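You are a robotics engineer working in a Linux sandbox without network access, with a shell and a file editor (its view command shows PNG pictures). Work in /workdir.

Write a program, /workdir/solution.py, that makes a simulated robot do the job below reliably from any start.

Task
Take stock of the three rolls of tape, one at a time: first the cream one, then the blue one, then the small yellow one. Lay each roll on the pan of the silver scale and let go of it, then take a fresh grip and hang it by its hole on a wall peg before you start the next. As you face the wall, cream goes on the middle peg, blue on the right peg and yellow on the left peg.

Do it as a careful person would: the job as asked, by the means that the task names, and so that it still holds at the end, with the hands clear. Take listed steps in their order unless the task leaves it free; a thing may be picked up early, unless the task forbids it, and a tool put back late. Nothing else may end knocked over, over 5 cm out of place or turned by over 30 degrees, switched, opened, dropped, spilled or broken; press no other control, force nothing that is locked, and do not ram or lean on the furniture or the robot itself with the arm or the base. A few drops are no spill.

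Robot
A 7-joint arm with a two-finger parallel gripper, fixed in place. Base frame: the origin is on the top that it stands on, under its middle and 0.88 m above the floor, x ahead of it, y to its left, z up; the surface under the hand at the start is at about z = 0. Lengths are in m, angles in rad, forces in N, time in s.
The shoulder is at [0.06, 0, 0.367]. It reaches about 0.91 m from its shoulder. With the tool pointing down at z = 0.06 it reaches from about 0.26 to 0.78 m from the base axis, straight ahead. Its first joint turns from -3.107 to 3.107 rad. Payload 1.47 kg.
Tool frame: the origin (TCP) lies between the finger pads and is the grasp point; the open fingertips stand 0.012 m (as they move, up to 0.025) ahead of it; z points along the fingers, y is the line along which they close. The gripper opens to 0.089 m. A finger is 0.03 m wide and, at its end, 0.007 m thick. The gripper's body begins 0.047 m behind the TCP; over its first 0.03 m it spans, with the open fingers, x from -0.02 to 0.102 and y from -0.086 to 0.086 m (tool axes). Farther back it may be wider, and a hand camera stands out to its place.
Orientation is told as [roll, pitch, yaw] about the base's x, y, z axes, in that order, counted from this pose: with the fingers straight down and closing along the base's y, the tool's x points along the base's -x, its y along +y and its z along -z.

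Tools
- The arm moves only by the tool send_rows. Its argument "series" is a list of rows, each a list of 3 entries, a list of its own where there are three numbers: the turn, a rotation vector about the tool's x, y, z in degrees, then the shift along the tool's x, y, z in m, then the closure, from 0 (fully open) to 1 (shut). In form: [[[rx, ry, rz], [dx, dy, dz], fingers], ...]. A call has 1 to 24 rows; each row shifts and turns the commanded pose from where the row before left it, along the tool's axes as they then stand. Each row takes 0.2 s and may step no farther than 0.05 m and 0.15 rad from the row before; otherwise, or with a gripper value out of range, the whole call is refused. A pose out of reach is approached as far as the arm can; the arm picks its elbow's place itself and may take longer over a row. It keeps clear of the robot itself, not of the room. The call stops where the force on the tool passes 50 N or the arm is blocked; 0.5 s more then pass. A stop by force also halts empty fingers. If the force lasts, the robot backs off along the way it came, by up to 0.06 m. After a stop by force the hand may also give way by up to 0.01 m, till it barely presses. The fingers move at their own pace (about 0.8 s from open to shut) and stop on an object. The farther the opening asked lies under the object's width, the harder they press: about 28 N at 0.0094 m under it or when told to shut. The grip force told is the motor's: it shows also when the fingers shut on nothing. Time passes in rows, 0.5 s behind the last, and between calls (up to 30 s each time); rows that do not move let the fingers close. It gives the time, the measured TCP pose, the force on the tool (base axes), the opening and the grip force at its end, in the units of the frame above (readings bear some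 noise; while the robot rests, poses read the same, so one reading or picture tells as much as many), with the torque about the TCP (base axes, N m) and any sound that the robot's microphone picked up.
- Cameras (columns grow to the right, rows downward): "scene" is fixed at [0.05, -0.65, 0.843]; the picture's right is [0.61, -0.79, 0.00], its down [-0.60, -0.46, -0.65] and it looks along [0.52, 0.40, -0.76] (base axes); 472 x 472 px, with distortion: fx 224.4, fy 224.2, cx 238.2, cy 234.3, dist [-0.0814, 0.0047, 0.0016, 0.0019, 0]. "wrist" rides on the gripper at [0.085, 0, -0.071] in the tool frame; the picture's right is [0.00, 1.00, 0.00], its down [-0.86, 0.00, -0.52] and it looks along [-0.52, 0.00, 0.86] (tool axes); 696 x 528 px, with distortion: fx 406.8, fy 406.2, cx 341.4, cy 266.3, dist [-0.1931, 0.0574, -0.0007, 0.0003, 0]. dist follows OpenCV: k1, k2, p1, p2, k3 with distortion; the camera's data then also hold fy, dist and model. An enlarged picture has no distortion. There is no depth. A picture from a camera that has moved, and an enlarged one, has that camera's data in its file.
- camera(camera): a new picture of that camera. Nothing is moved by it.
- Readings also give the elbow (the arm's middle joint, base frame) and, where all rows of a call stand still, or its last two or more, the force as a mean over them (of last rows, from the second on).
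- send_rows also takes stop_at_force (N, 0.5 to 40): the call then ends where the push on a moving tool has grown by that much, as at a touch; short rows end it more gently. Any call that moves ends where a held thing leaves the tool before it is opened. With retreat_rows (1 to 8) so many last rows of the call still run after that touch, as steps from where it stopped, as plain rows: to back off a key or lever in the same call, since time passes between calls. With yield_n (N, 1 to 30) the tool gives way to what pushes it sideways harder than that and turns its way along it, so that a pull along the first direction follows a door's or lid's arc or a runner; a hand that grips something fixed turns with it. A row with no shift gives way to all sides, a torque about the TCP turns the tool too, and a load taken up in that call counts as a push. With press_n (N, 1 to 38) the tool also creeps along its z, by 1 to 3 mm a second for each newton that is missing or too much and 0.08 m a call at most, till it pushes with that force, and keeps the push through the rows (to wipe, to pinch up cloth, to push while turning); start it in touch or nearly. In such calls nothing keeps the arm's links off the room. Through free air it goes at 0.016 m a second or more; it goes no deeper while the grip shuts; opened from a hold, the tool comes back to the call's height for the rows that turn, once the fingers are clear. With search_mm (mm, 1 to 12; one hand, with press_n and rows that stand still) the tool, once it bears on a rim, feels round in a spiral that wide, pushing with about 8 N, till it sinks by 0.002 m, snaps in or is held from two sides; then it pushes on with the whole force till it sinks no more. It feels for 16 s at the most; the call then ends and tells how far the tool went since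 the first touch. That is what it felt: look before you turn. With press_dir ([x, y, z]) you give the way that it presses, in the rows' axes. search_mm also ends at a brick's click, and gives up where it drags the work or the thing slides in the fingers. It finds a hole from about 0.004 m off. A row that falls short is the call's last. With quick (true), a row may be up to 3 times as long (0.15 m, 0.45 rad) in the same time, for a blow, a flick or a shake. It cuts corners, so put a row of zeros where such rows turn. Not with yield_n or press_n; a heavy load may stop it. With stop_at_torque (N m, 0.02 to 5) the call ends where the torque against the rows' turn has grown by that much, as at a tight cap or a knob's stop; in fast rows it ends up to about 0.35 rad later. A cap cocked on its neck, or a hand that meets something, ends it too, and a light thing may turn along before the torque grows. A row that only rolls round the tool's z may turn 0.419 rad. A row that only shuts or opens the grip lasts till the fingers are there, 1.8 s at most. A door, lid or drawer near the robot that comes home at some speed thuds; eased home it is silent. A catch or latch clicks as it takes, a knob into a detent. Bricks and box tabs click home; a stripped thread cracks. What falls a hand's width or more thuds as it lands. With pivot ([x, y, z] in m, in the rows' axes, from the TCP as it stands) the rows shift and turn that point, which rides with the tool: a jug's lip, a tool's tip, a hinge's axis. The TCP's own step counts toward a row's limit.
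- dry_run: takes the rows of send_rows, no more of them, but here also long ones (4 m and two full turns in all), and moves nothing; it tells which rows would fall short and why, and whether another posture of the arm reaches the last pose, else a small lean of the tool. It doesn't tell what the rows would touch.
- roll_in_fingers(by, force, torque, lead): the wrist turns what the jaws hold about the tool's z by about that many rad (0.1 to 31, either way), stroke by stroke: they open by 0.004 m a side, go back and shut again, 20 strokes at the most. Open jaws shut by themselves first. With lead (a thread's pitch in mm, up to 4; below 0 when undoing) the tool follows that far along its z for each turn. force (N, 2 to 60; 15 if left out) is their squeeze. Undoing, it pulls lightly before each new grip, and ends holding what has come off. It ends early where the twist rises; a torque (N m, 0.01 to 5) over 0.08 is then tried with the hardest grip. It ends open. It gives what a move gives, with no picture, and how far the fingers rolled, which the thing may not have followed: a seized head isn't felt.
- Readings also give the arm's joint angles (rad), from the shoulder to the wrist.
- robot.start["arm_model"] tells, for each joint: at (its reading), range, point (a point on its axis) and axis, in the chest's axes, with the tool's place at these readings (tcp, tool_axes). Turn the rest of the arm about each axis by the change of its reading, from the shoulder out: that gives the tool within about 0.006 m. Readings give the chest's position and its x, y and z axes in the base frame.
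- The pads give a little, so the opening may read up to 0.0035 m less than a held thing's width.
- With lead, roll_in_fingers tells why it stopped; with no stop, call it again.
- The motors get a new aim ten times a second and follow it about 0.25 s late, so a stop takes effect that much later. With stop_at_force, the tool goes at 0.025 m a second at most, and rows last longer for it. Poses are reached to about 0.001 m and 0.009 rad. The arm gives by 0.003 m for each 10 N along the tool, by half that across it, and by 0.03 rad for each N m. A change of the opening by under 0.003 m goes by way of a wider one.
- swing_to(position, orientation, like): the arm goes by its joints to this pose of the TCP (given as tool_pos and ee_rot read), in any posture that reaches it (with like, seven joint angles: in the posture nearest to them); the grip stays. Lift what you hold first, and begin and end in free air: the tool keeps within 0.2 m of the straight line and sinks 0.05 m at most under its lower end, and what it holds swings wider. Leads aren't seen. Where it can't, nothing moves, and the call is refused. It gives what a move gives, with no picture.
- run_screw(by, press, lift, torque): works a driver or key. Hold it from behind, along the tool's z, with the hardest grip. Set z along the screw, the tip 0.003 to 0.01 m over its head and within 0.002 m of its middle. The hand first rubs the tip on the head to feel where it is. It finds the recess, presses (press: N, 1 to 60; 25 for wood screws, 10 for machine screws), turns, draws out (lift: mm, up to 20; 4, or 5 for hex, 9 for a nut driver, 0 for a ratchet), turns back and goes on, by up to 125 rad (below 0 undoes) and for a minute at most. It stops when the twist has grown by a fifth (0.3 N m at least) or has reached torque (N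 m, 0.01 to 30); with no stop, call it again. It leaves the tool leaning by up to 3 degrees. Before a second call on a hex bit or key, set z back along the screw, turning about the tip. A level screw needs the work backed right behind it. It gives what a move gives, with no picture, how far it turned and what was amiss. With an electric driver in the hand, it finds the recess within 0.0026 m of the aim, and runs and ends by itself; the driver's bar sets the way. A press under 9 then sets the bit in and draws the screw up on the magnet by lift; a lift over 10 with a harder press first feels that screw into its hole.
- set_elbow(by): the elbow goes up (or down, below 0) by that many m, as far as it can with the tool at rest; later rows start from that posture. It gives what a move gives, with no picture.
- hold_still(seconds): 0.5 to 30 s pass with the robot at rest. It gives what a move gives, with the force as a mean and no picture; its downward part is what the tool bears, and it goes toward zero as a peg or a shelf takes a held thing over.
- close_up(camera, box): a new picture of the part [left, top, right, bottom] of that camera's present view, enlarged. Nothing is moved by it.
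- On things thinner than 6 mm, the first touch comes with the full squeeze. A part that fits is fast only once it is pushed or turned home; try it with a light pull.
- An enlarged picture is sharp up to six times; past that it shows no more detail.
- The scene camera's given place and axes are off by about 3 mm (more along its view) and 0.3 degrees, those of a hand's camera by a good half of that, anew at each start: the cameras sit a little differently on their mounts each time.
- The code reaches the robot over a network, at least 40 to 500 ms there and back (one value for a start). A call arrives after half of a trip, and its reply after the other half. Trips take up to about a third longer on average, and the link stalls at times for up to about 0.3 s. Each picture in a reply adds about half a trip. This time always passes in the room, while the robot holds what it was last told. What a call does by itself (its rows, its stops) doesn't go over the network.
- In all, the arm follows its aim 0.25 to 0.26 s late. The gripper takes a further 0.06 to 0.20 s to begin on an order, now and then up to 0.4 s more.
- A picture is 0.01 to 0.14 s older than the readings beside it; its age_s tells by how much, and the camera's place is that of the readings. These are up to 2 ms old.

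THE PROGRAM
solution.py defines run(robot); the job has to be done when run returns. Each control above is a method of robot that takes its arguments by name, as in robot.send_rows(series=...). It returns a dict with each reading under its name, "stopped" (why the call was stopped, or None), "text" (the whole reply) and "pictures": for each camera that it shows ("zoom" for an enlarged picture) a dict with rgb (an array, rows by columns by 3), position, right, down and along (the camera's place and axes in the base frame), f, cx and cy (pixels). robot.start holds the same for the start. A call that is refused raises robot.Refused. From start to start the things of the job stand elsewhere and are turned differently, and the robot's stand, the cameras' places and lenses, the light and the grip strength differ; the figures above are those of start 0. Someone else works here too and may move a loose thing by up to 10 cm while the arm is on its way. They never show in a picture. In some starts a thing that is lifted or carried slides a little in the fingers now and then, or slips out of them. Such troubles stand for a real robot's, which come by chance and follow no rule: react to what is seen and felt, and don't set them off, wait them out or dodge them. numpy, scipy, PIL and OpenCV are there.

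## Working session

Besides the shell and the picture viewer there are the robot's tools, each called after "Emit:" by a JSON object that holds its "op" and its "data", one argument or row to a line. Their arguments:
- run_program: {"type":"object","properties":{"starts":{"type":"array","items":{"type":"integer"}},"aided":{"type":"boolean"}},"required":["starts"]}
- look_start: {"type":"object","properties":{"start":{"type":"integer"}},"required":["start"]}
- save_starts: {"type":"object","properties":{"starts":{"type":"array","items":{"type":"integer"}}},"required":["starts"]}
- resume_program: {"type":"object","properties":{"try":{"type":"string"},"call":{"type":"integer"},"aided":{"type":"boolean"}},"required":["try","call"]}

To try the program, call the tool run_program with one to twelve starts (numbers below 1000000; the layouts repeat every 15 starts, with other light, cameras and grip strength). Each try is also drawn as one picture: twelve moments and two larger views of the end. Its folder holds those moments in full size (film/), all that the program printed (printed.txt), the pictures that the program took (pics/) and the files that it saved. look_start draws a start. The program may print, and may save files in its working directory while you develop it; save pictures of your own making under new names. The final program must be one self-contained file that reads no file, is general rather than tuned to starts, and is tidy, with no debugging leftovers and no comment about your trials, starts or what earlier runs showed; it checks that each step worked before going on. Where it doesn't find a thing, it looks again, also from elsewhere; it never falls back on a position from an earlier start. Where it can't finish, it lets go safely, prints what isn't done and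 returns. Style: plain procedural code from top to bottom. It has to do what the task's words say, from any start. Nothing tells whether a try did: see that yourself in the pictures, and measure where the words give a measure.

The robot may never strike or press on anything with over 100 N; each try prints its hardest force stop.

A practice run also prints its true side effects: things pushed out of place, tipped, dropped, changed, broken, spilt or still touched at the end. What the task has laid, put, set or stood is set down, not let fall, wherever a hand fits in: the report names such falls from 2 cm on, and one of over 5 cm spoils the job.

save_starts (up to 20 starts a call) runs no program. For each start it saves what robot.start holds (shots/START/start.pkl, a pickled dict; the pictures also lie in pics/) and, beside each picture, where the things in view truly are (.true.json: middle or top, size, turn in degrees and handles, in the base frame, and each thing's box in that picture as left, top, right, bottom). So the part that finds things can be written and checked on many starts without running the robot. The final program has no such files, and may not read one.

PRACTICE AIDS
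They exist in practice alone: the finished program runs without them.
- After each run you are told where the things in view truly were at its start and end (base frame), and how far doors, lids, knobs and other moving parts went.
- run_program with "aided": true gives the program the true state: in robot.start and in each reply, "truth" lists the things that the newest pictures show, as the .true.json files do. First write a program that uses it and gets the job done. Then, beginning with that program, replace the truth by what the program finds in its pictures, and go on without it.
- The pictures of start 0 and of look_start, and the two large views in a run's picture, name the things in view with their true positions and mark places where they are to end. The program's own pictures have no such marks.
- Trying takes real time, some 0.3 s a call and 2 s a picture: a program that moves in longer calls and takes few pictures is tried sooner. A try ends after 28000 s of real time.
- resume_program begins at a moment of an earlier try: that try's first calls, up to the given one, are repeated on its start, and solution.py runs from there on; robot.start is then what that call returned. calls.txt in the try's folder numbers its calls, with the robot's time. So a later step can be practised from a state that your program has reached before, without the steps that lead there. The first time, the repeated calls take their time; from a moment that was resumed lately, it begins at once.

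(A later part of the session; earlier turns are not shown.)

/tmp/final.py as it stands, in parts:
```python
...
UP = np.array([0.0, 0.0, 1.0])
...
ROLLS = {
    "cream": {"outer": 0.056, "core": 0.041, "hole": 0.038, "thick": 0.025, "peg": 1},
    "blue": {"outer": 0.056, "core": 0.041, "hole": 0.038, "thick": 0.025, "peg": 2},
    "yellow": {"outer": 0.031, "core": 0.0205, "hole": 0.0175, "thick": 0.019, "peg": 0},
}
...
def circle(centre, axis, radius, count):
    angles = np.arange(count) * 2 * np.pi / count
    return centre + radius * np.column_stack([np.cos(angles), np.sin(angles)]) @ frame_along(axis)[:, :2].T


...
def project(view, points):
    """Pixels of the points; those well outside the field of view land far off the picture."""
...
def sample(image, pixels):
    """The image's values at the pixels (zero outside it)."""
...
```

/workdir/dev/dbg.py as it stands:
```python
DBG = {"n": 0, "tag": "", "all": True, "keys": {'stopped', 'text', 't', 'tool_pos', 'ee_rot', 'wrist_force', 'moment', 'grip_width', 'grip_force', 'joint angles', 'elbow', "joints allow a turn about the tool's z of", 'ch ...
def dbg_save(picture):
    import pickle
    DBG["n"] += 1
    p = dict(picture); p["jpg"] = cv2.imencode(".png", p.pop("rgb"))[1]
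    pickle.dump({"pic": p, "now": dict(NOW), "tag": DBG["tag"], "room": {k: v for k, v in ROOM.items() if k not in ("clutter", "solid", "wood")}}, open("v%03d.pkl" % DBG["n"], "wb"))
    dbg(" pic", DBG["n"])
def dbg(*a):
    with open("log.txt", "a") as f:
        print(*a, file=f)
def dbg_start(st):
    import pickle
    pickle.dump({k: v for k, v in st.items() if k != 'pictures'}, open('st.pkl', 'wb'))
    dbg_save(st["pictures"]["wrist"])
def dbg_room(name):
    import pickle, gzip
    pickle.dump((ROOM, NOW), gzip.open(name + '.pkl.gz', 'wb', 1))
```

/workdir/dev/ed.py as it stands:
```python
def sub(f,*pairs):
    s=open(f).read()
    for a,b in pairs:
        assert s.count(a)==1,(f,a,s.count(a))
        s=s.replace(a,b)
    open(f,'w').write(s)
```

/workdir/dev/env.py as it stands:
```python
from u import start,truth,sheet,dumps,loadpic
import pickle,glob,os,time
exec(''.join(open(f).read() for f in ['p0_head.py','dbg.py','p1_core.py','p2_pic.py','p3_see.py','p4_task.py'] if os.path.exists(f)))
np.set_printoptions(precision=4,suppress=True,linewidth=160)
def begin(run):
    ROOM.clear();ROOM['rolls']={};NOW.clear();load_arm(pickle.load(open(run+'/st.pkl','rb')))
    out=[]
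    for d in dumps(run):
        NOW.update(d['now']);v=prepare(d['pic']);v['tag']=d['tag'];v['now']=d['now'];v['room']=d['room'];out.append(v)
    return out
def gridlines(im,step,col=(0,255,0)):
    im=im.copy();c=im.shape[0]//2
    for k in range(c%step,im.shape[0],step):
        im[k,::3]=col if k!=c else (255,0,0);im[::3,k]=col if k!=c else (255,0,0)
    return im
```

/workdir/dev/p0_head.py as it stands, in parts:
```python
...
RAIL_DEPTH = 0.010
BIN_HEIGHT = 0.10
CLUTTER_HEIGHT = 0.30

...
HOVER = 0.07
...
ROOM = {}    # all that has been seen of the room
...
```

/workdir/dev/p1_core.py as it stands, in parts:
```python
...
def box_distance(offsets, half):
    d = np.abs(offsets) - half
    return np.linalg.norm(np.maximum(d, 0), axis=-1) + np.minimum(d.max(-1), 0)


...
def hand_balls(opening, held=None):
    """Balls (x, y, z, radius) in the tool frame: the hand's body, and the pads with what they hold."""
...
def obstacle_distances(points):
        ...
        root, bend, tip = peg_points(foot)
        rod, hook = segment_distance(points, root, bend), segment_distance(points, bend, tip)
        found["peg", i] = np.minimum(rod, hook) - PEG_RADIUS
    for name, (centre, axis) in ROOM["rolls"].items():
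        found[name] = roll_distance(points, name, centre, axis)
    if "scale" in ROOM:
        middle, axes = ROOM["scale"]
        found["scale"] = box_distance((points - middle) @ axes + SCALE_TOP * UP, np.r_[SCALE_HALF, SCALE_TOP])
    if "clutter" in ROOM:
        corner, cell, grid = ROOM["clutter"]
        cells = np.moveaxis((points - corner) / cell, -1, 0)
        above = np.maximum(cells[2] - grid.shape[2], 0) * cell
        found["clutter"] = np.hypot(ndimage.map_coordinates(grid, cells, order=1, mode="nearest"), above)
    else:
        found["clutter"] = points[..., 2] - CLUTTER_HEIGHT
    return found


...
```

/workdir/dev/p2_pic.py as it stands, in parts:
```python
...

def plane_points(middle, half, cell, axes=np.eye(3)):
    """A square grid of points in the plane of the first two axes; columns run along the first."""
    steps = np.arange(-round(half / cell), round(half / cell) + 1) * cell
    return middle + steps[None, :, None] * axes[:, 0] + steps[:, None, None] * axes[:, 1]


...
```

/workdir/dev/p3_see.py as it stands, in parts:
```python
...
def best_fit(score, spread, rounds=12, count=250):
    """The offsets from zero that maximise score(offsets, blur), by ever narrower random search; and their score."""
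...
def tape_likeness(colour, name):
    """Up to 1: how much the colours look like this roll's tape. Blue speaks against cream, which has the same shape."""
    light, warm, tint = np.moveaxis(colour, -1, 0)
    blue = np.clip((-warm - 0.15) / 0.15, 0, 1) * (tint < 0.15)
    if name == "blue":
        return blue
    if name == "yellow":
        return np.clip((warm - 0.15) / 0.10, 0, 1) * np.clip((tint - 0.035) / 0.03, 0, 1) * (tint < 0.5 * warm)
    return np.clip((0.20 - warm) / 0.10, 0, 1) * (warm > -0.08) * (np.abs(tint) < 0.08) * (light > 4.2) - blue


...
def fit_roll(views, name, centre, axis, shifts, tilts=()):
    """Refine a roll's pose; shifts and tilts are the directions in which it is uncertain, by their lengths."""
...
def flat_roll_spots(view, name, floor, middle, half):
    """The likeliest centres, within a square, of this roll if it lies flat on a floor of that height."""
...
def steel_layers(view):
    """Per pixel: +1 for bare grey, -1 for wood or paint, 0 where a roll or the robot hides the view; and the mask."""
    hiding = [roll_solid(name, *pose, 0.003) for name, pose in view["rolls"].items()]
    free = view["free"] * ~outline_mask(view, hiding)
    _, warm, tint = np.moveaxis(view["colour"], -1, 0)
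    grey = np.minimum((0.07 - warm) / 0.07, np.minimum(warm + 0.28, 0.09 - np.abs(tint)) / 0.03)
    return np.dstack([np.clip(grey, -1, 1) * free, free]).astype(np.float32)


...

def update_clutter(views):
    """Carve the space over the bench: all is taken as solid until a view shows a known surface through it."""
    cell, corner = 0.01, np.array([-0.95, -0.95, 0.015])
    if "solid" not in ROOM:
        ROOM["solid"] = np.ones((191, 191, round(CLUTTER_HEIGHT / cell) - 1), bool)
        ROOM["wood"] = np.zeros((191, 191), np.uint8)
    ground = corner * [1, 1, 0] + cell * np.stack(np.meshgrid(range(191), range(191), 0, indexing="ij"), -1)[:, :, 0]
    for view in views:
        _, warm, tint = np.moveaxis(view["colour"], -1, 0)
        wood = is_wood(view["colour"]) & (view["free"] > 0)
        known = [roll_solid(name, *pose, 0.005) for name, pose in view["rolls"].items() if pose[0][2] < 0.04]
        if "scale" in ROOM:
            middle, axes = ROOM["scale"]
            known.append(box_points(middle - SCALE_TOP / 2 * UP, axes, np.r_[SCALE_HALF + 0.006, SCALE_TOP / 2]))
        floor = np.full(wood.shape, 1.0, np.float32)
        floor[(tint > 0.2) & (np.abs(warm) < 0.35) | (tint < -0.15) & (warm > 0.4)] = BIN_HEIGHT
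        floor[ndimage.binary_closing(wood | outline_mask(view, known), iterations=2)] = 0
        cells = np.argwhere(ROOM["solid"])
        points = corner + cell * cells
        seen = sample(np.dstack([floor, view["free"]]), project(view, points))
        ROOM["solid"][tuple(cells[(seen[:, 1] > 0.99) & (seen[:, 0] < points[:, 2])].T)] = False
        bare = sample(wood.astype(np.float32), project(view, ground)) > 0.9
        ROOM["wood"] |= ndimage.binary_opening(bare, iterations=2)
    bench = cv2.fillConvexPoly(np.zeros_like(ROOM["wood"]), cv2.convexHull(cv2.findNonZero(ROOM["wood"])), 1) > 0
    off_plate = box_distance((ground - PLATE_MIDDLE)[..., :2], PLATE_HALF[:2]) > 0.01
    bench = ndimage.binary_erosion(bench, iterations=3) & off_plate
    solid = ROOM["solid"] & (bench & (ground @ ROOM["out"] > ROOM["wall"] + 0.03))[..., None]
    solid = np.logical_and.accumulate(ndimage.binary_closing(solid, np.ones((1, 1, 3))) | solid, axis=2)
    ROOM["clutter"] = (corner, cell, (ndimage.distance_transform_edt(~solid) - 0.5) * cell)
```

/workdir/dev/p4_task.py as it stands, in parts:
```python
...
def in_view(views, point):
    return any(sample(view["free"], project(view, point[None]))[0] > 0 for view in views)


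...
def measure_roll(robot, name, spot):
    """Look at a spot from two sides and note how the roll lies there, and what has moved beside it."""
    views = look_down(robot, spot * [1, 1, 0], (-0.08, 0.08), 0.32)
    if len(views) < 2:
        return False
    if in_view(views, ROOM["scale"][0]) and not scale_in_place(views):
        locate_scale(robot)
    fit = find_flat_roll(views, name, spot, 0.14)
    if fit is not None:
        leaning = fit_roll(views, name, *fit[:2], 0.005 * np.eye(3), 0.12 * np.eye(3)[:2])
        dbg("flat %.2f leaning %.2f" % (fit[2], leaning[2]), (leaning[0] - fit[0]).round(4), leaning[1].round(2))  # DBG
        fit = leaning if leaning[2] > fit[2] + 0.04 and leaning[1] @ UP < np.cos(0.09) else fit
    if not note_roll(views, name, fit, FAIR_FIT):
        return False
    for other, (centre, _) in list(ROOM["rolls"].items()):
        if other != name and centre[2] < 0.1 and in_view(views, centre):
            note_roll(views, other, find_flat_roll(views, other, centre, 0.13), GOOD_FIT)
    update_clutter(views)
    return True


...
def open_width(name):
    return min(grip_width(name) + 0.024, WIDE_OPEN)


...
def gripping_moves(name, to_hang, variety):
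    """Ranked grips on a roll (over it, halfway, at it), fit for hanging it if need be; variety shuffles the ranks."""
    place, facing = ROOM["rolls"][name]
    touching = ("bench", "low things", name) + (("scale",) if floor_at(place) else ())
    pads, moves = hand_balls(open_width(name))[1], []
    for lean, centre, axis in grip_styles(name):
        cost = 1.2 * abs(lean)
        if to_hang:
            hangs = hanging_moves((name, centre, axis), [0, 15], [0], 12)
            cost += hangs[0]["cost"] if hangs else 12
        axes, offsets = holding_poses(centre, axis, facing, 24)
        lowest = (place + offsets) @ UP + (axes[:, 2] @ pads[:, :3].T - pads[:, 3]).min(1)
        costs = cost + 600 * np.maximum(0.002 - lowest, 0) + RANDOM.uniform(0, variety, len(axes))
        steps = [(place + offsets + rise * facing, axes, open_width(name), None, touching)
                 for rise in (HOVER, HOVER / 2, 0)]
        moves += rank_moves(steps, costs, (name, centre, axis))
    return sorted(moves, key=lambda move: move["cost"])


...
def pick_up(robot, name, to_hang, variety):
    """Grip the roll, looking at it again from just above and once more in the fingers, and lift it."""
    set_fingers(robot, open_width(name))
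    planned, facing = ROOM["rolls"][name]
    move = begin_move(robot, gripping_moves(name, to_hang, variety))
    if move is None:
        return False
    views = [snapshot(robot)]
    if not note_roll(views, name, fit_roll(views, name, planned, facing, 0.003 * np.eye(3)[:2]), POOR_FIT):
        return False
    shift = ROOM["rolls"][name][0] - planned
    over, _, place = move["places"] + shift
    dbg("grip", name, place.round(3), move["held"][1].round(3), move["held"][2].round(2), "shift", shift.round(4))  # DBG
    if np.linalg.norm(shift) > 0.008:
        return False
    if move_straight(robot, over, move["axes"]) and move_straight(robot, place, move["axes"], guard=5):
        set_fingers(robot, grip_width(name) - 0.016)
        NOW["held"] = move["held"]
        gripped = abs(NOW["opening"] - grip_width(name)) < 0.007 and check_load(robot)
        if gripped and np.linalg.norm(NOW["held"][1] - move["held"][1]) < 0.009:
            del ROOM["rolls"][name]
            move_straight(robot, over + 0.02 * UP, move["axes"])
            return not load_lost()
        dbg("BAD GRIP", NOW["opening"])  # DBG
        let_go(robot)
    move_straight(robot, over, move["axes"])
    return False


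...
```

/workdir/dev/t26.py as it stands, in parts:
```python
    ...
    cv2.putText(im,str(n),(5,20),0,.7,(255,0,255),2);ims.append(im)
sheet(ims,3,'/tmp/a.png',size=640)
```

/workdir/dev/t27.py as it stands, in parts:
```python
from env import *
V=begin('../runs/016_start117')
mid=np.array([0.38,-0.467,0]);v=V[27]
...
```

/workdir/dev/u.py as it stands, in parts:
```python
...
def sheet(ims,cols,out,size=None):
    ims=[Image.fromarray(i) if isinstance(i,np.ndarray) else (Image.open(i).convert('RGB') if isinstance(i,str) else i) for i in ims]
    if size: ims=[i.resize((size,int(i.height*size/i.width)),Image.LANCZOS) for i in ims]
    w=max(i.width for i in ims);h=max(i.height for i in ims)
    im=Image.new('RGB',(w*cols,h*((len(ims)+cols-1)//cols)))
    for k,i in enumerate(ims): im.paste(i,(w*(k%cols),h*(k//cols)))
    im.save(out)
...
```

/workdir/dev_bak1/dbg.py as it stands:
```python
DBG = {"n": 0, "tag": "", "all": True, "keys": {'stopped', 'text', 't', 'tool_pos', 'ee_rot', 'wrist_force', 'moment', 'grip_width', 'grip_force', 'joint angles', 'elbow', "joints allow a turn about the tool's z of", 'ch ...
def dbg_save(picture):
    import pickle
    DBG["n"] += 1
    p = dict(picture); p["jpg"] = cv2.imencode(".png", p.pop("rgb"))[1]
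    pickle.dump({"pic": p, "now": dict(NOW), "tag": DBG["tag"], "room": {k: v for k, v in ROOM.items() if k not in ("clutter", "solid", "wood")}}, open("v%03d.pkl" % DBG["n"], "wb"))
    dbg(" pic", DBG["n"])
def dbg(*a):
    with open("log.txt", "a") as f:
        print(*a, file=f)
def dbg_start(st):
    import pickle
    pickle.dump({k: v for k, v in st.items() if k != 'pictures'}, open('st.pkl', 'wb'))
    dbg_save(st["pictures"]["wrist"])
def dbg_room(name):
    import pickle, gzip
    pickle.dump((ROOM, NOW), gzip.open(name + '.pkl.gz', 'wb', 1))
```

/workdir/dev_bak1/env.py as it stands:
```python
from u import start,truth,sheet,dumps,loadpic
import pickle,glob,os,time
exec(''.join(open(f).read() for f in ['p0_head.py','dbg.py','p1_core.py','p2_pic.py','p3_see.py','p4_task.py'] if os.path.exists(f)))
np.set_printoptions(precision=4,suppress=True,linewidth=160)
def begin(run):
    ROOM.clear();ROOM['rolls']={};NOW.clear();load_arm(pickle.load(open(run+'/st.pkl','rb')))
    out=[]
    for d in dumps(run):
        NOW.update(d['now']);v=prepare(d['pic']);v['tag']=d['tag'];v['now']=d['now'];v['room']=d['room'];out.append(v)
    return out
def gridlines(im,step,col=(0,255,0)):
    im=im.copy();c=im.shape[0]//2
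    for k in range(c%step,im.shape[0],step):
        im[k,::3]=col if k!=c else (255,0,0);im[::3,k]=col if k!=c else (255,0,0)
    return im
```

```bash
cd /workdir/dev; cat > t28.py <<'E'
from env import *
ims=[]
for run,name,c in (('014_start35','cream',[0.443,0.473,0.017]),('014_start36','yellow',[0.527,-0.454,0.014]),('014_start36','blue',[0.333,-0.467,0.017])):
    V=begin('../runs/'+run);c=np.array(c);n=0
    for i,v in enumerate(V):
        if i<15 or v['tag']!=name and name!='blue' or name=='blue' and v['tag']!='yellow': continue
        if not in_view([v],c) : continue
        size=ROLLS[name];P=circle(c+size['thick']/2*UP,UP,(size['outer']+size['core'])/2,24);f=sample(v['layers'],project(v,P))
        s=fit_roll([v],name,c,UP,0.003*np.eye(3)[:2])[2]
        if s>0.12 or np.median(f[:,0])>4.6 and name=='cream':
            print(run,name,i+1,np.median(f[:,:3],0).round(2),'like %.2f'%tape_likeness(f[:,:3],name).mean(),'score %.2f'%s,'spots',[p.round(3) for p in flat_roll_spots(v,name,0,c,.1)],'hole',sample(v['colour'],project(v,c[None]*[1,1,0]))[0].round(2))
            if n<3 and s>.2:
                im=v['rgb'].copy();cv2.putText(im,run+' %d'%(i+1),(5,20),0,.7,(255,0,255),2);ims.append(im);n+=1
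sheet(ims,3,'/tmp/a.png',size=480)
E
python3 t28.py
```

```text
014_start35 cream 19 [5.09 0.12 0.01] like 0.64 score 0.81 spots [array([0.445, 0.477, 0.012])] hole [ 4.48  0.85 -0.36]
014_start35 cream 20 [ 4.99  0.19 -0.  ] like 0.36 score 0.81 spots [array([0.445, 0.475, 0.012])] hole [ 4.33  0.94 -0.4 ]
014_start35 cream 21 [ 5.1   0.15 -0.  ] like 0.46 score 0.82 spots [array([0.443, 0.475, 0.012])] hole [ 4.47  0.87 -0.38]
014_start35 cream 22 [ 4.94  0.23 -0.02] like 0.21 score 0.60 spots [array([0.443, 0.475, 0.012])] hole [ 4.19  1.01 -0.42]
014_start35 cream 23 [5.08 0.15 0.  ] like 0.46 score 0.82 spots [array([0.443, 0.475, 0.012])] hole [ 4.45  0.88 -0.38]
014_start35 cream 24 [ 4.95  0.22 -0.01] like 0.22 score 0.62 spots [array([0.443, 0.475, 0.012])] hole [ 4.21  0.98 -0.42]
014_start35 cream 25 [5.09 0.15 0.  ] like 0.46 score 0.82 spots [array([0.443, 0.475, 0.012])] hole [ 4.45  0.87 -0.38]
014_start35 cream 26 [ 4.92  0.23 -0.01] like 0.22 score 0.62 spots [array([0.443, 0.475, 0.012])] hole [ 4.17  1.01 -0.41]
014_start35 cream 27 [5.09 0.15 0.  ] like 0.46 score 0.82 spots [array([0.443, 0.475, 0.012])] hole [ 4.46  0.87 -0.38]
014_start35 cream 28 [ 4.98  0.19 -0.01] like 0.37 score 0.82 spots [array([0.443, 0.475, 0.012])] hole [ 4.31  0.96 -0.4 ]
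014_start35 cream 29 [5.06 0.15 0.  ] like 0.46 score 0.82 spots [array([0.443, 0.475, 0.012])] hole [ 4.43  0.87 -0.38]
014_start35 cream 30 [ 4.84  0.22 -0.01] like 0.22 score 0.61 spots [array([0.443, 0.475, 0.012])] hole [ 4.11  0.98 -0.42]
014_start35 cream 31 [5.08 0.15 0.  ] like 0.46 score 0.82 spots [array([0.443, 0.473, 0.012])] hole [ 4.45  0.88 -0.38]
014_start35 cream 32 [ 4.99  0.18 -0.01] like 0.26 score 0.63 spots [array([0.441, 0.475, 0.012])] hole [ 4.27  0.97 -0.41]
014_start35 cream 33 [5.   0.15 0.  ] like 0.47 score 0.82 spots [array([0.443, 0.473, 0.012])] hole [ 4.36  0.9  -0.39]
014_start35 cream 34 [ 4.99  0.18 -0.01] like 0.24 score 0.63 spots [array([0.441, 0.475, 0.012])] hole [ 4.26  0.97 -0.43]
014_start35 cream 35 [5.05 0.15 0.  ] like 0.46 score 0.82 spots [array([0.443, 0.473, 0.012])] hole [ 4.41  0.9  -0.39]
014_start35 cream 36 [ 5.01  0.18 -0.01] like 0.22 score 0.58 spots [array([0.441, 0.475, 0.012])] hole [ 4.27  0.98 -0.4 ]
014_start35 cream 37 [4.98 0.15 0.  ] like 0.47 score 0.82 spots [array([0.443, 0.473, 0.012])] hole [ 4.35  0.91 -0.38]
014_start35 cream 38 [ 4.95  0.23 -0.01] like 0.22 score 0.61 spots [array([0.443, 0.475, 0.012])] hole [ 4.2   1.   -0.43]
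014_start35 cream 39 [4.99 0.15 0.  ] like 0.47 score 0.82 spots [array([0.443, 0.473, 0.012])] hole [ 4.36  0.9  -0.39]
014_start35 cream 40 [ 5.06  0.19 -0.01] like 0.19 score 0.53 spots [array([0.441, 0.475, 0.012])] hole [ 4.31  0.98 -0.41]
014_start35 cream 41 [5.05 0.15 0.  ] like 0.47 score 0.82 spots [array([0.443, 0.473, 0.012])] hole [ 4.42  0.88 -0.39]
014_start35 cream 42 [ 5.03  0.18 -0.01] like 0.22 score 0.60 spots [array([0.441, 0.475, 0.012])] hole [ 4.29  0.97 -0.42]
014_start36 yellow 75 [4.62 1.33 0.48] like 1.00 score 0.89 spots [array([ 0.529, -0.454,  0.01 ])] hole [4.08 0.   0.36]
014_start36 yellow 76 [5.   0.81 0.26] like 1.00 score 0.87 spots [array([ 0.529, -0.454,  0.01 ])] hole [ 4.39 -0.03  0.43]
014_start36 yellow 77 [4.29 1.9  0.76] like 1.00 score 0.90 spots [array([ 0.529, -0.454,  0.01 ])] hole [3.66 0.02 0.35]
014_start36 yellow 78 [4.95 0.9  0.3 ] like 1.00 score 0.88 spots [array([ 0.529, -0.454,  0.01 ])] hole [ 4.42 -0.01  0.39]
014_start36 yellow 79 [4.34 1.86 0.74] like 1.00 score 0.89 spots [array([ 0.529, -0.454,  0.01 ])] hole [3.73 0.   0.34]
014_start36 yellow 80 [4.95 0.82 0.26] like 1.00 score 0.87 spots [array([ 0.529, -0.454,  0.01 ])] hole [ 4.39 -0.03  0.4 ]
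014_start36 yellow 81 [4.21 1.83 0.72] like 1.00 score 0.90 spots [array([ 0.527, -0.454,  0.01 ])] hole [3.33 0.04 0.4 ]
014_start36 yellow 82 [4.89 0.83 0.27] like 1.00 score 0.87 spots [array([ 0.529, -0.454,  0.01 ])] hole [ 4.31 -0.02  0.4 ]
014_start36 yellow 83 [4.3  1.95 0.78] like 1.00 score 0.90 spots [array([ 0.529, -0.454,  0.01 ])] hole [3.6  0.02 0.35]
014_start36 yellow 84 [4.91 0.93 0.31] like 1.00 score 0.88 spots [array([ 0.529, -0.454,  0.01 ])] hole [ 4.36 -0.02  0.39]
014_start36 yellow 85 [4.24 1.97 0.79] like 1.00 score 0.90 spots [array([ 0.529, -0.454,  0.01 ])] hole [3.55 0.01 0.35]
014_start36 yellow 86 [4.88 0.94 0.31] like 1.00 score 0.88 spots [array([ 0.529, -0.454,  0.01 ])] hole [ 4.34 -0.01  0.38]
014_start36 yellow 87 [4.58 1.26 0.46] like 1.00 score 0.88 spots [array([ 0.529, -0.454,  0.01 ])] hole [ 3.97 -0.02  0.38]
014_start36 yellow 88 [4.96 0.93 0.31] like 1.00 score 0.88 spots [array([ 0.529, -0.454,  0.01 ])] hole [ 4.41 -0.01  0.39]
014_start36 yellow 89 [4.22 1.97 0.79] like 1.00 score 0.90 spots [array([ 0.529, -0.454,  0.01 ])] hole [3.47 0.03 0.36]
014_start36 yellow 90 [4.95 0.86 0.28] like 1.00 score 0.87 spots [array([ 0.529, -0.454,  0.01 ])] hole [ 4.38 -0.01  0.39]
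014_start36 yellow 91 [4.23 1.84 0.73] like 1.00 score 0.90 spots [array([ 0.527, -0.454,  0.01 ])] hole [3.36 0.03 0.4 ]
014_start36 yellow 92 [4.91 0.85 0.28] like 1.00 score 0.87 spots [array([ 0.529, -0.454,  0.01 ])] hole [ 4.33 -0.02  0.39]
014_start36 yellow 93 [4.18 1.93 0.77] like 1.00 score 0.90 spots [array([ 0.529, -0.454,  0.01 ])] hole [3.44 0.01 0.37]
014_start36 yellow 94 [4.85 0.96 0.32] like 1.00 score 0.88 spots [array([ 0.529, -0.454,  0.01 ])] hole [ 4.31 -0.01  0.38]
014_start36 yellow 95 [4.19 2.01 0.81] like 1.00 score 0.90 spots [array([ 0.527, -0.454,  0.01 ])] hole [3.44 0.02 0.4 ]
014_start36 yellow 96 [4.94 0.83 0.27] like 1.00 score 0.87 spots [array([ 0.529, -0.454,  0.01 ])] hole [ 4.37 -0.02  0.4 ]
014_start36 yellow 97 [4.29 1.78 0.7 ] like 1.00 score 0.90 spots [array([ 0.527, -0.454,  0.01 ])] hole [3.36 0.05 0.38]
014_start36 yellow 98 [4.93 0.82 0.27] like 1.00 score 0.87 spots [array([ 0.529, -0.454,  0.01 ])] hole [ 4.36 -0.01  0.4 ]
014_start36 blue 67 [3.61 0.   0.  ] like 0.12 score 0.13 spots [] hole [ 4.11 -0.02  0.56]
014_start36 blue 75 [ 4.   -0.97 -0.02] like 0.62 score 0.67 spots [array([ 0.331, -0.469,  0.012])] hole [ 4.17  1.   -0.43]
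014_start36 blue 76 [ 4.2  -0.87 -0.01] like 0.95 score 0.89 spots [array([ 0.333, -0.467,  0.012])] hole [ 4.52  0.86 -0.38]
014_start36 blue 77 [ 4.13 -0.83  0.  ] like 0.54 score 0.56 spots [array([ 0.329, -0.469,  0.012])] hole [ 3.77  1.27 -0.4 ]
014_start36 blue 78 [ 3.97 -0.74  0.  ] like 0.54 score 0.66 spots [array([ 0.333, -0.465,  0.012])] hole [ 4.38  1.   -0.44]
014_start36 blue 79 [ 4.15 -0.81  0.01] like 0.54 score 0.57 spots [array([ 0.329, -0.469,  0.012])] hole [ 3.82  1.27 -0.37]
014_start36 blue 81 [ 4.17 -0.71  0.02] like 0.54 score 0.55 spots [array([ 0.327, -0.467,  0.012])] hole [ 3.69  1.28 -0.38]
014_start36 blue 83 [ 4.2  -0.86  0.  ] like 0.54 score 0.57 spots [array([ 0.329, -0.467,  0.012])] hole [ 3.83  1.25 -0.37]
014_start36 blue 84 [ 3.92 -0.76  0.  ] like 0.54 score 0.71 spots [array([ 0.333, -0.465,  0.012])] hole [ 4.31  1.02 -0.45]
014_start36 blue 85 [ 4.14 -0.86  0.01] like 0.54 score 0.57 spots [array([ 0.329, -0.467,  0.012])] hole [ 3.71  1.33 -0.38]
014_start36 blue 86 [ 3.88 -0.73  0.  ] like 0.54 score 0.72 spots [array([ 0.333, -0.465,  0.012])] hole [ 4.25  1.03 -0.45]
014_start36 blue 88 [ 3.97 -0.73  0.  ] like 0.54 score 0.71 spots [array([ 0.333, -0.465,  0.012])] hole [ 4.35  1.04 -0.44]
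014_start36 blue 89 [ 4.13 -0.87  0.  ] like 0.54 score 0.58 spots [array([ 0.329, -0.467,  0.012])] hole [ 3.76  1.28 -0.37]
014_start36 blue 91 [ 4.21 -0.82  0.02] like 0.54 score 0.54 spots [array([ 0.329, -0.469,  0.012])] hole [ 3.61  1.36 -0.37]
014_start36 blue 93 [ 4.09 -0.87  0.01] like 0.54 score 0.57 spots [array([ 0.329, -0.469,  0.012])] hole [ 3.65  1.34 -0.42]
014_start36 blue 94 [ 3.86 -0.73  0.  ] like 0.54 score 0.71 spots [array([ 0.333, -0.465,  0.012])] hole [ 4.17  1.05 -0.46]
014_start36 blue 95 [ 4.16 -0.75  0.02] like 0.54 score 0.55 spots [array([ 0.329, -0.469,  0.012])] hole [ 3.68  1.32 -0.39]
014_start36 blue 97 [ 4.19 -0.8   0.01] like 0.54 score 0.53 spots [array([ 0.327, -0.467,  0.012])] hole [ 3.75  1.25 -0.37]
```

View /tmp/a.png

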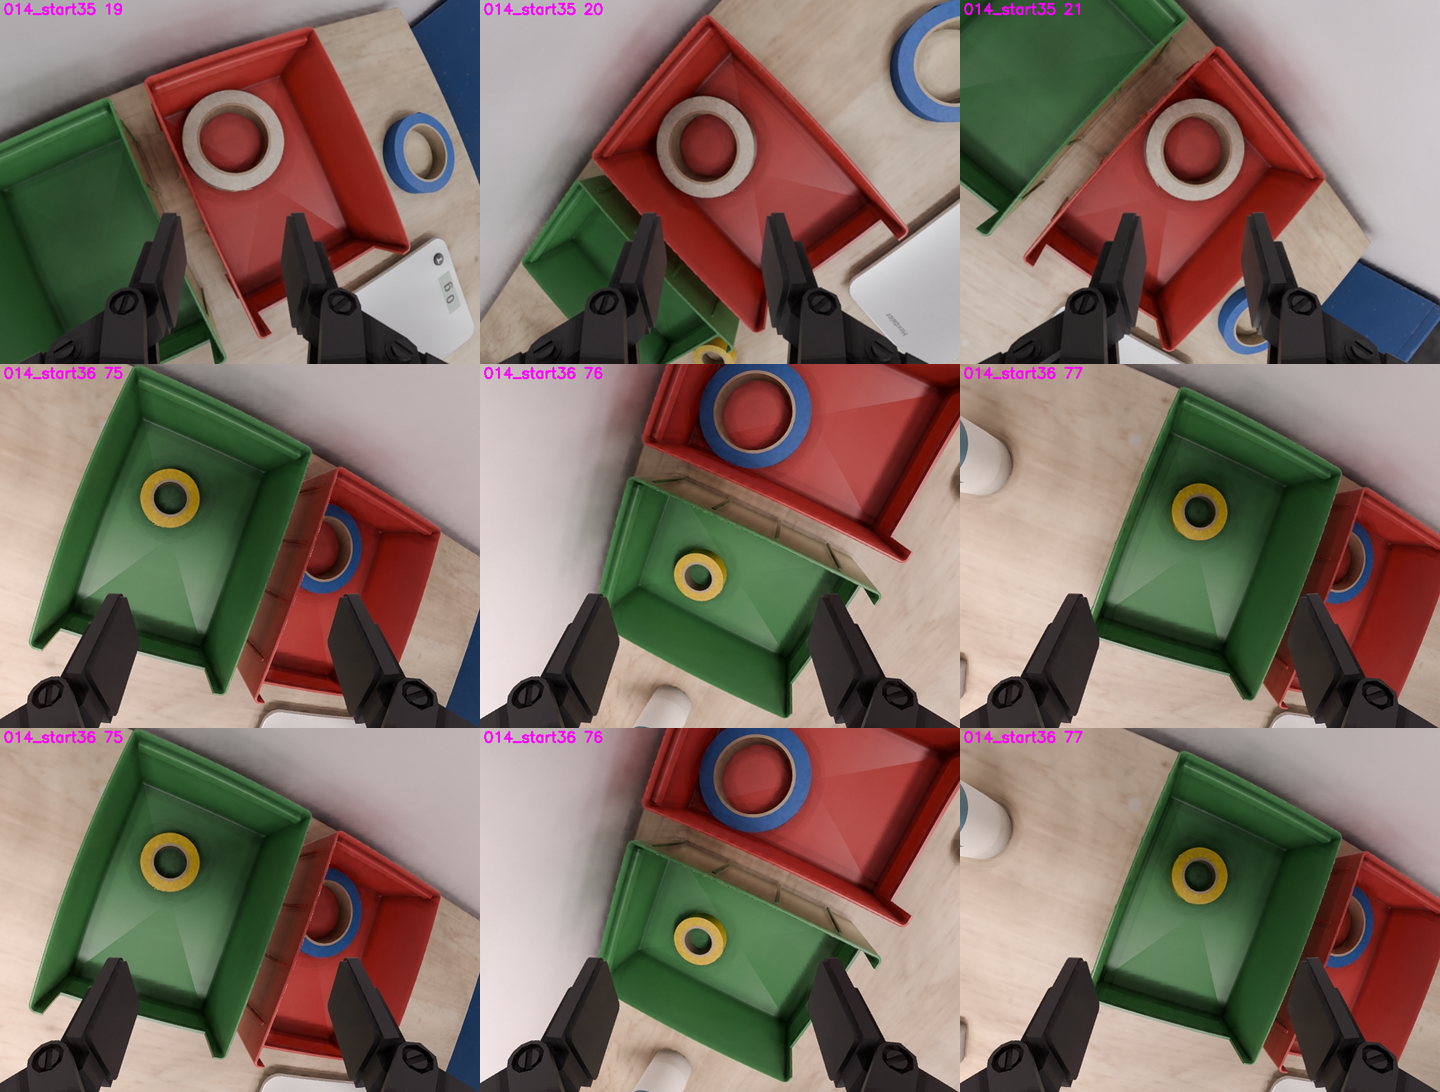

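```bash
cd /workdir/dev; cp -r /workdir/dev /workdir/dev_bak3; python3 - <<'E'
from ed import sub
sub('p0_head.py',
('''BIN_HEIGHT = 0.10
''','''# A parts bin, its first axis towards its low front; the walls are boxes given by middle and half size.
BIN_HALF = np.array([0.1175, 0.083])
BIN_FLOOR, BIN_FRONT, BIN_HEIGHT = 0.004, 0.055, 0.10
BIN_WALLS = np.array([[[0, side * 0.081, 0], [0.1175, 0.002, BIN_HEIGHT]] for side in (-1, 1)]
                     + [[[-0.1125, 0, 0], [0.005, 0.083, BIN_HEIGHT]], [[0.1155, 0, 0], [0.002, 0.083, BIN_FRONT]]])
'''))
sub('p1_core.py',
('''    if "clutter" in ROOM:
''','''    if "bin" in ROOM:
        middle, axes = ROOM["bin"]
        found["bin"] = np.min([box_distance((points - middle) @ axes - at, half) for at, half in BIN_WALLS], axis=0)
    if "clutter" in ROOM:
'''))
sub('p2_pic.py',
('''def plane_points(''','''def bin_paints(colour):
    """Masks of the two bins' colours, green and red."""
    _, warm, tint = np.moveaxis(colour, -1, 0)
    return np.array([(tint > 0.2) & (np.abs(warm) < 0.35), (tint < -0.15) & (warm > 0.4)])


def plane_points('''))
sub('p3_see.py',
('''np.clip((0.20 - warm) / 0.10, 0, 1) * (warm > -0.08) * (np.abs(tint) < 0.08)''','''np.clip((0.20 - warm) / 0.10, 0.15, 1) * (warm > -0.08) * (np.abs(tint) < 0.15)'''),
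('''def update_clutter(views):
''','''def update_bin(views, spot):
    """If the views show a bin's floor at this spot, fit that bin's outline and note it."""
    floors = bin_paints(np.array([sample(view["colour"], project(view, spot[None] * [1, 1, 0]))[0] for view in views]))
    if floors.mean(1).max() < 0.6:
        return False
    layers = [np.dstack([bin_paints(view["colour"])[floors.mean(1).argmax()], view["free"]]) for view in views]
    along, steps = np.array([[x, y, z] for x in (-1, 1) for y in (-1, 1) for z in (-1, 1)]), np.linspace(-0.8, 0.8, 7)
    outward = np.vstack([np.unique(along * keep, axis=0) for keep in 1 - np.eye(3)])
    edges = (outward[:, None] + steps[:, None] * (outward[:, None] == 0)) * np.r_[BIN_HALF, BIN_HEIGHT / 2]
    edges += BIN_HEIGHT / 2 * UP
    edges[(outward == [1, 0, 1]).all(1), :, 2] = BIN_FRONT

    def poses(trials):
        facing = np.arctan2(ROOM["out"][1], ROOM["out"][0]) + trials[:, 2:]
        return (spot + trials) * [1, 1, 0], Rotation.from_rotvec(facing * UP).as_matrix()

    def score(trials, blur):
        middles, turns = poses(trials)
        total, count = 0, 0
        for view, layer in zip(views, layers):
            for reach in (0.002 + 0.008 * blur, 0.006 + 0.025 * blur):
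                inside, outside = (sample(layer, project(view, middles[:, None] + (
                    edges + side * reach * outward[:, None]).reshape(-1, 3) @ turns.transpose(0, 2, 1))) for side in (-1, 1))
                seen = np.minimum(inside[..., 1], outside[..., 1]) > 0.99
                total, count = total + ((inside[..., 0] - outside[..., 0]) * seen).sum(1), count + edges[..., 0].size
        return total / count

    offsets, contrast = max((best_fit(score, [0.035, 0.035, 0.06]) for _ in range(3)), key=lambda fit: fit[1])
    dbg("bin", poses(offsets[None])[0].round(4), "%.1f deg" % np.degrees(offsets[2]), "%.2f" % contrast)  # DBG
    if contrast < 0.15:
        return False
    ROOM["bin"] = tuple(part[0] for part in poses(offsets[None]))
    return True


def in_bin(points, margin=0.0):
    if "bin" not in ROOM:
        return np.False_
    middle, axes = ROOM["bin"]
    return box_distance(((points - middle) @ axes)[..., :2], BIN_HALF) < margin


def update_clutter(views):
'''),
('''        _, warm, tint = np.moveaxis(view["colour"], -1, 0)
        wood =''','''        wood ='''),
('''floor[(tint > 0.2) & (np.abs(warm) < 0.35) | (tint < -0.15) & (warm > 0.4)] = BIN_HEIGHT''','''floor[bin_paints(view["colour"]).any(0)] = BIN_HEIGHT'''),
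('''ndimage.binary_erosion(bench, iterations=3) & off_plate''','''ndimage.binary_erosion(bench, iterations=3) & off_plate & ~in_bin(ground, 0.02)'''),
)
sub('p4_task.py',
('''    if fit is not None:
        leaning =''','''    if fit is not None and update_bin(views, fit[0]):
        fit = fit_roll(views, name, fit[0] + BIN_FLOOR * UP, UP, 0.003 * np.eye(3)[:2])
    if fit is not None:
        leaning ='''),
('''"""Ranked grips on a roll (over it, halfway, at it), fit''','''"""Ranked grips on a roll (steps from over it down to it), fit'''),
('''    pads, moves = hand_balls(open_width(name))[1], []
''','''    rises = np.linspace(HOVER * facing, 0, 3)
    if in_bin(place):
        rises = np.linspace(2 * HOVER * UP + 0.35 * (ROOM["bin"][0] - place) * [1, 1, 0], 0, 7)
    pads, moves = hand_balls(open_width(name))[1], []
'''),
('''        steps = [(place + offsets + rise * facing, axes, open_width(name), None, touching)
                 for rise in (HOVER, HOVER / 2, 0)]
''','''        steps = [(place + offsets + rise, axes, open_width(name), None, touching) for rise in rises]
'''),
('''    over, _, place = move["places"] + shift
''','''    over, *_, place = move["places"] + shift
'''))
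E
cat > t29.py <<'E'
from env import *
from multiprocessing import Pool
def job(a):
    run,c,first,last=a
    V=begin('../runs/'+run);out=[]
    ROOM.update({k:v for k,v in V[-1]['room'].items() if k in('out','right','wall')})
    log=[];update_bin.__globals__['dbg']=lambda *a:log.append(a)
    for i in range(first,last,2):
        t=time.time();ok=update_bin(V[i-1:i+1],np.array(c));out.append((run,i,ok,log[-1] if log else None,round(time.time()-t,1)));log.clear()
    return out
for o in Pool(2).map(job,[('014_start35',[0.443,0.473,0.013],19,27),('014_start36',[0.527,-0.454,0.01],75,83),('016_start117',[.398,-.409,.013],25,33),('014_start36',[0.333,-0.467,0.013],75,79)]):
    for r in o: print(*r)
E
python3 t29.py; grep -h -o 'red reject bin middle[^;]*\|green pass bin middle[^;]*' ../runs/014_start3[56]/*.txt | sort | uniq
```

```text
014_start35 19 True ('bin', array([[0.4604, 0.4262, 0.    ]]), '0.1 deg', '0.37') 0.2
014_start35 21 True ('bin', array([[0.4577, 0.4261, 0.    ]]), '0.3 deg', '0.32') 0.2
014_start35 23 True ('bin', array([[0.4596, 0.4256, 0.    ]]), '0.4 deg', '0.32') 0.2
014_start35 25 True ('bin', array([[0.46  , 0.4254, 0.    ]]), '0.3 deg', '0.32') 0.2
014_start36 75 True ('bin', array([[ 0.5126, -0.4168,  0.    ]]), '1.4 deg', '0.28') 0.2
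014_start36 77 True ('bin', array([[ 0.5129, -0.4166,  0.    ]]), '0.8 deg', '0.41') 0.2
014_start36 79 True ('bin', array([[ 0.5104, -0.4184,  0.    ]]), '-0.1 deg', '0.41') 0.2
014_start36 81 True ('bin', array([[ 0.5121, -0.419 ,  0.    ]]), '-0.5 deg', '0.45') 0.2
016_start117 25 True ('bin', array([[ 0.3827, -0.4663,  0.    ]]), '-0.1 deg', '0.42') 0.2
016_start117 27 True ('bin', array([[ 0.3791, -0.4623,  0.    ]]), '0.0 deg', '0.32') 0.2
016_start117 29 True ('bin', array([[ 0.3799, -0.4671,  0.    ]]), '1.7 deg', '0.29') 0.2
016_start117 31 True ('bin', array([[ 0.3808, -0.4659,  0.    ]]), '1.6 deg', '0.29') 0.2
014_start36 75 True ('bin', array([[ 0.3145, -0.4163,  0.    ]]), '0.0 deg', '0.25') 0.2
014_start36 77 True ('bin', array([[ 0.3143, -0.4163,  0.    ]]), '1.5 deg', '0.17') 0.2
```

```bash
cd /workdir/dev; cat > t30.py <<'E'
from env import *
ims=[]
def dr(im,v,P,col):
    for a,b in zip(P[:-1],P[1:]):
        cv2.polylines(im,[np.round(project(v,np.linspace(a,b,12))*16).astype(np.int32)],False,col,1,cv2.LINE_AA,4)
for run,c,n,true in (('014_start35',[0.443,0.473,0.013],19,[0.459,0.415,0]),('014_start36',[0.527,-0.454,0.01],75,None),('016_start117',[.398,-.409,.013],27,[.38,-.467,0])):
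    V=begin('../runs/'+run);ROOM.update({k:v for k,v in V[-1]['room'].items() if k in('out','right','wall')})
    update_bin(V[n-1:n+1],np.array(c));mid,ax=ROOM['bin']
    for v in V[n-1:n+1]:
        im=v['rgb'].copy();im[bin_paints(v['colour']).any(0)]//=2
        for m,a,col in ((mid,ax,(255,255,0)),)+(((np.array(true),np.column_stack([ROOM['out'],ROOM['right'],UP]),(0,255,255)),) if true else ()):
            dr(im,v,m+np.array([[.1175,.083,.1],[-.1175,.083,.1],[-.1175,-.083,.1],[.1175,-.083,.1],[.1175,-.083,.055],[.1175,.083,.055],[.1175,.083,.1]])@a.T,col)
        ims.append(im)
sheet(ims,3,'/tmp/a.png',size=620)
E
python3 t30.py
```

```text
(no output)
```

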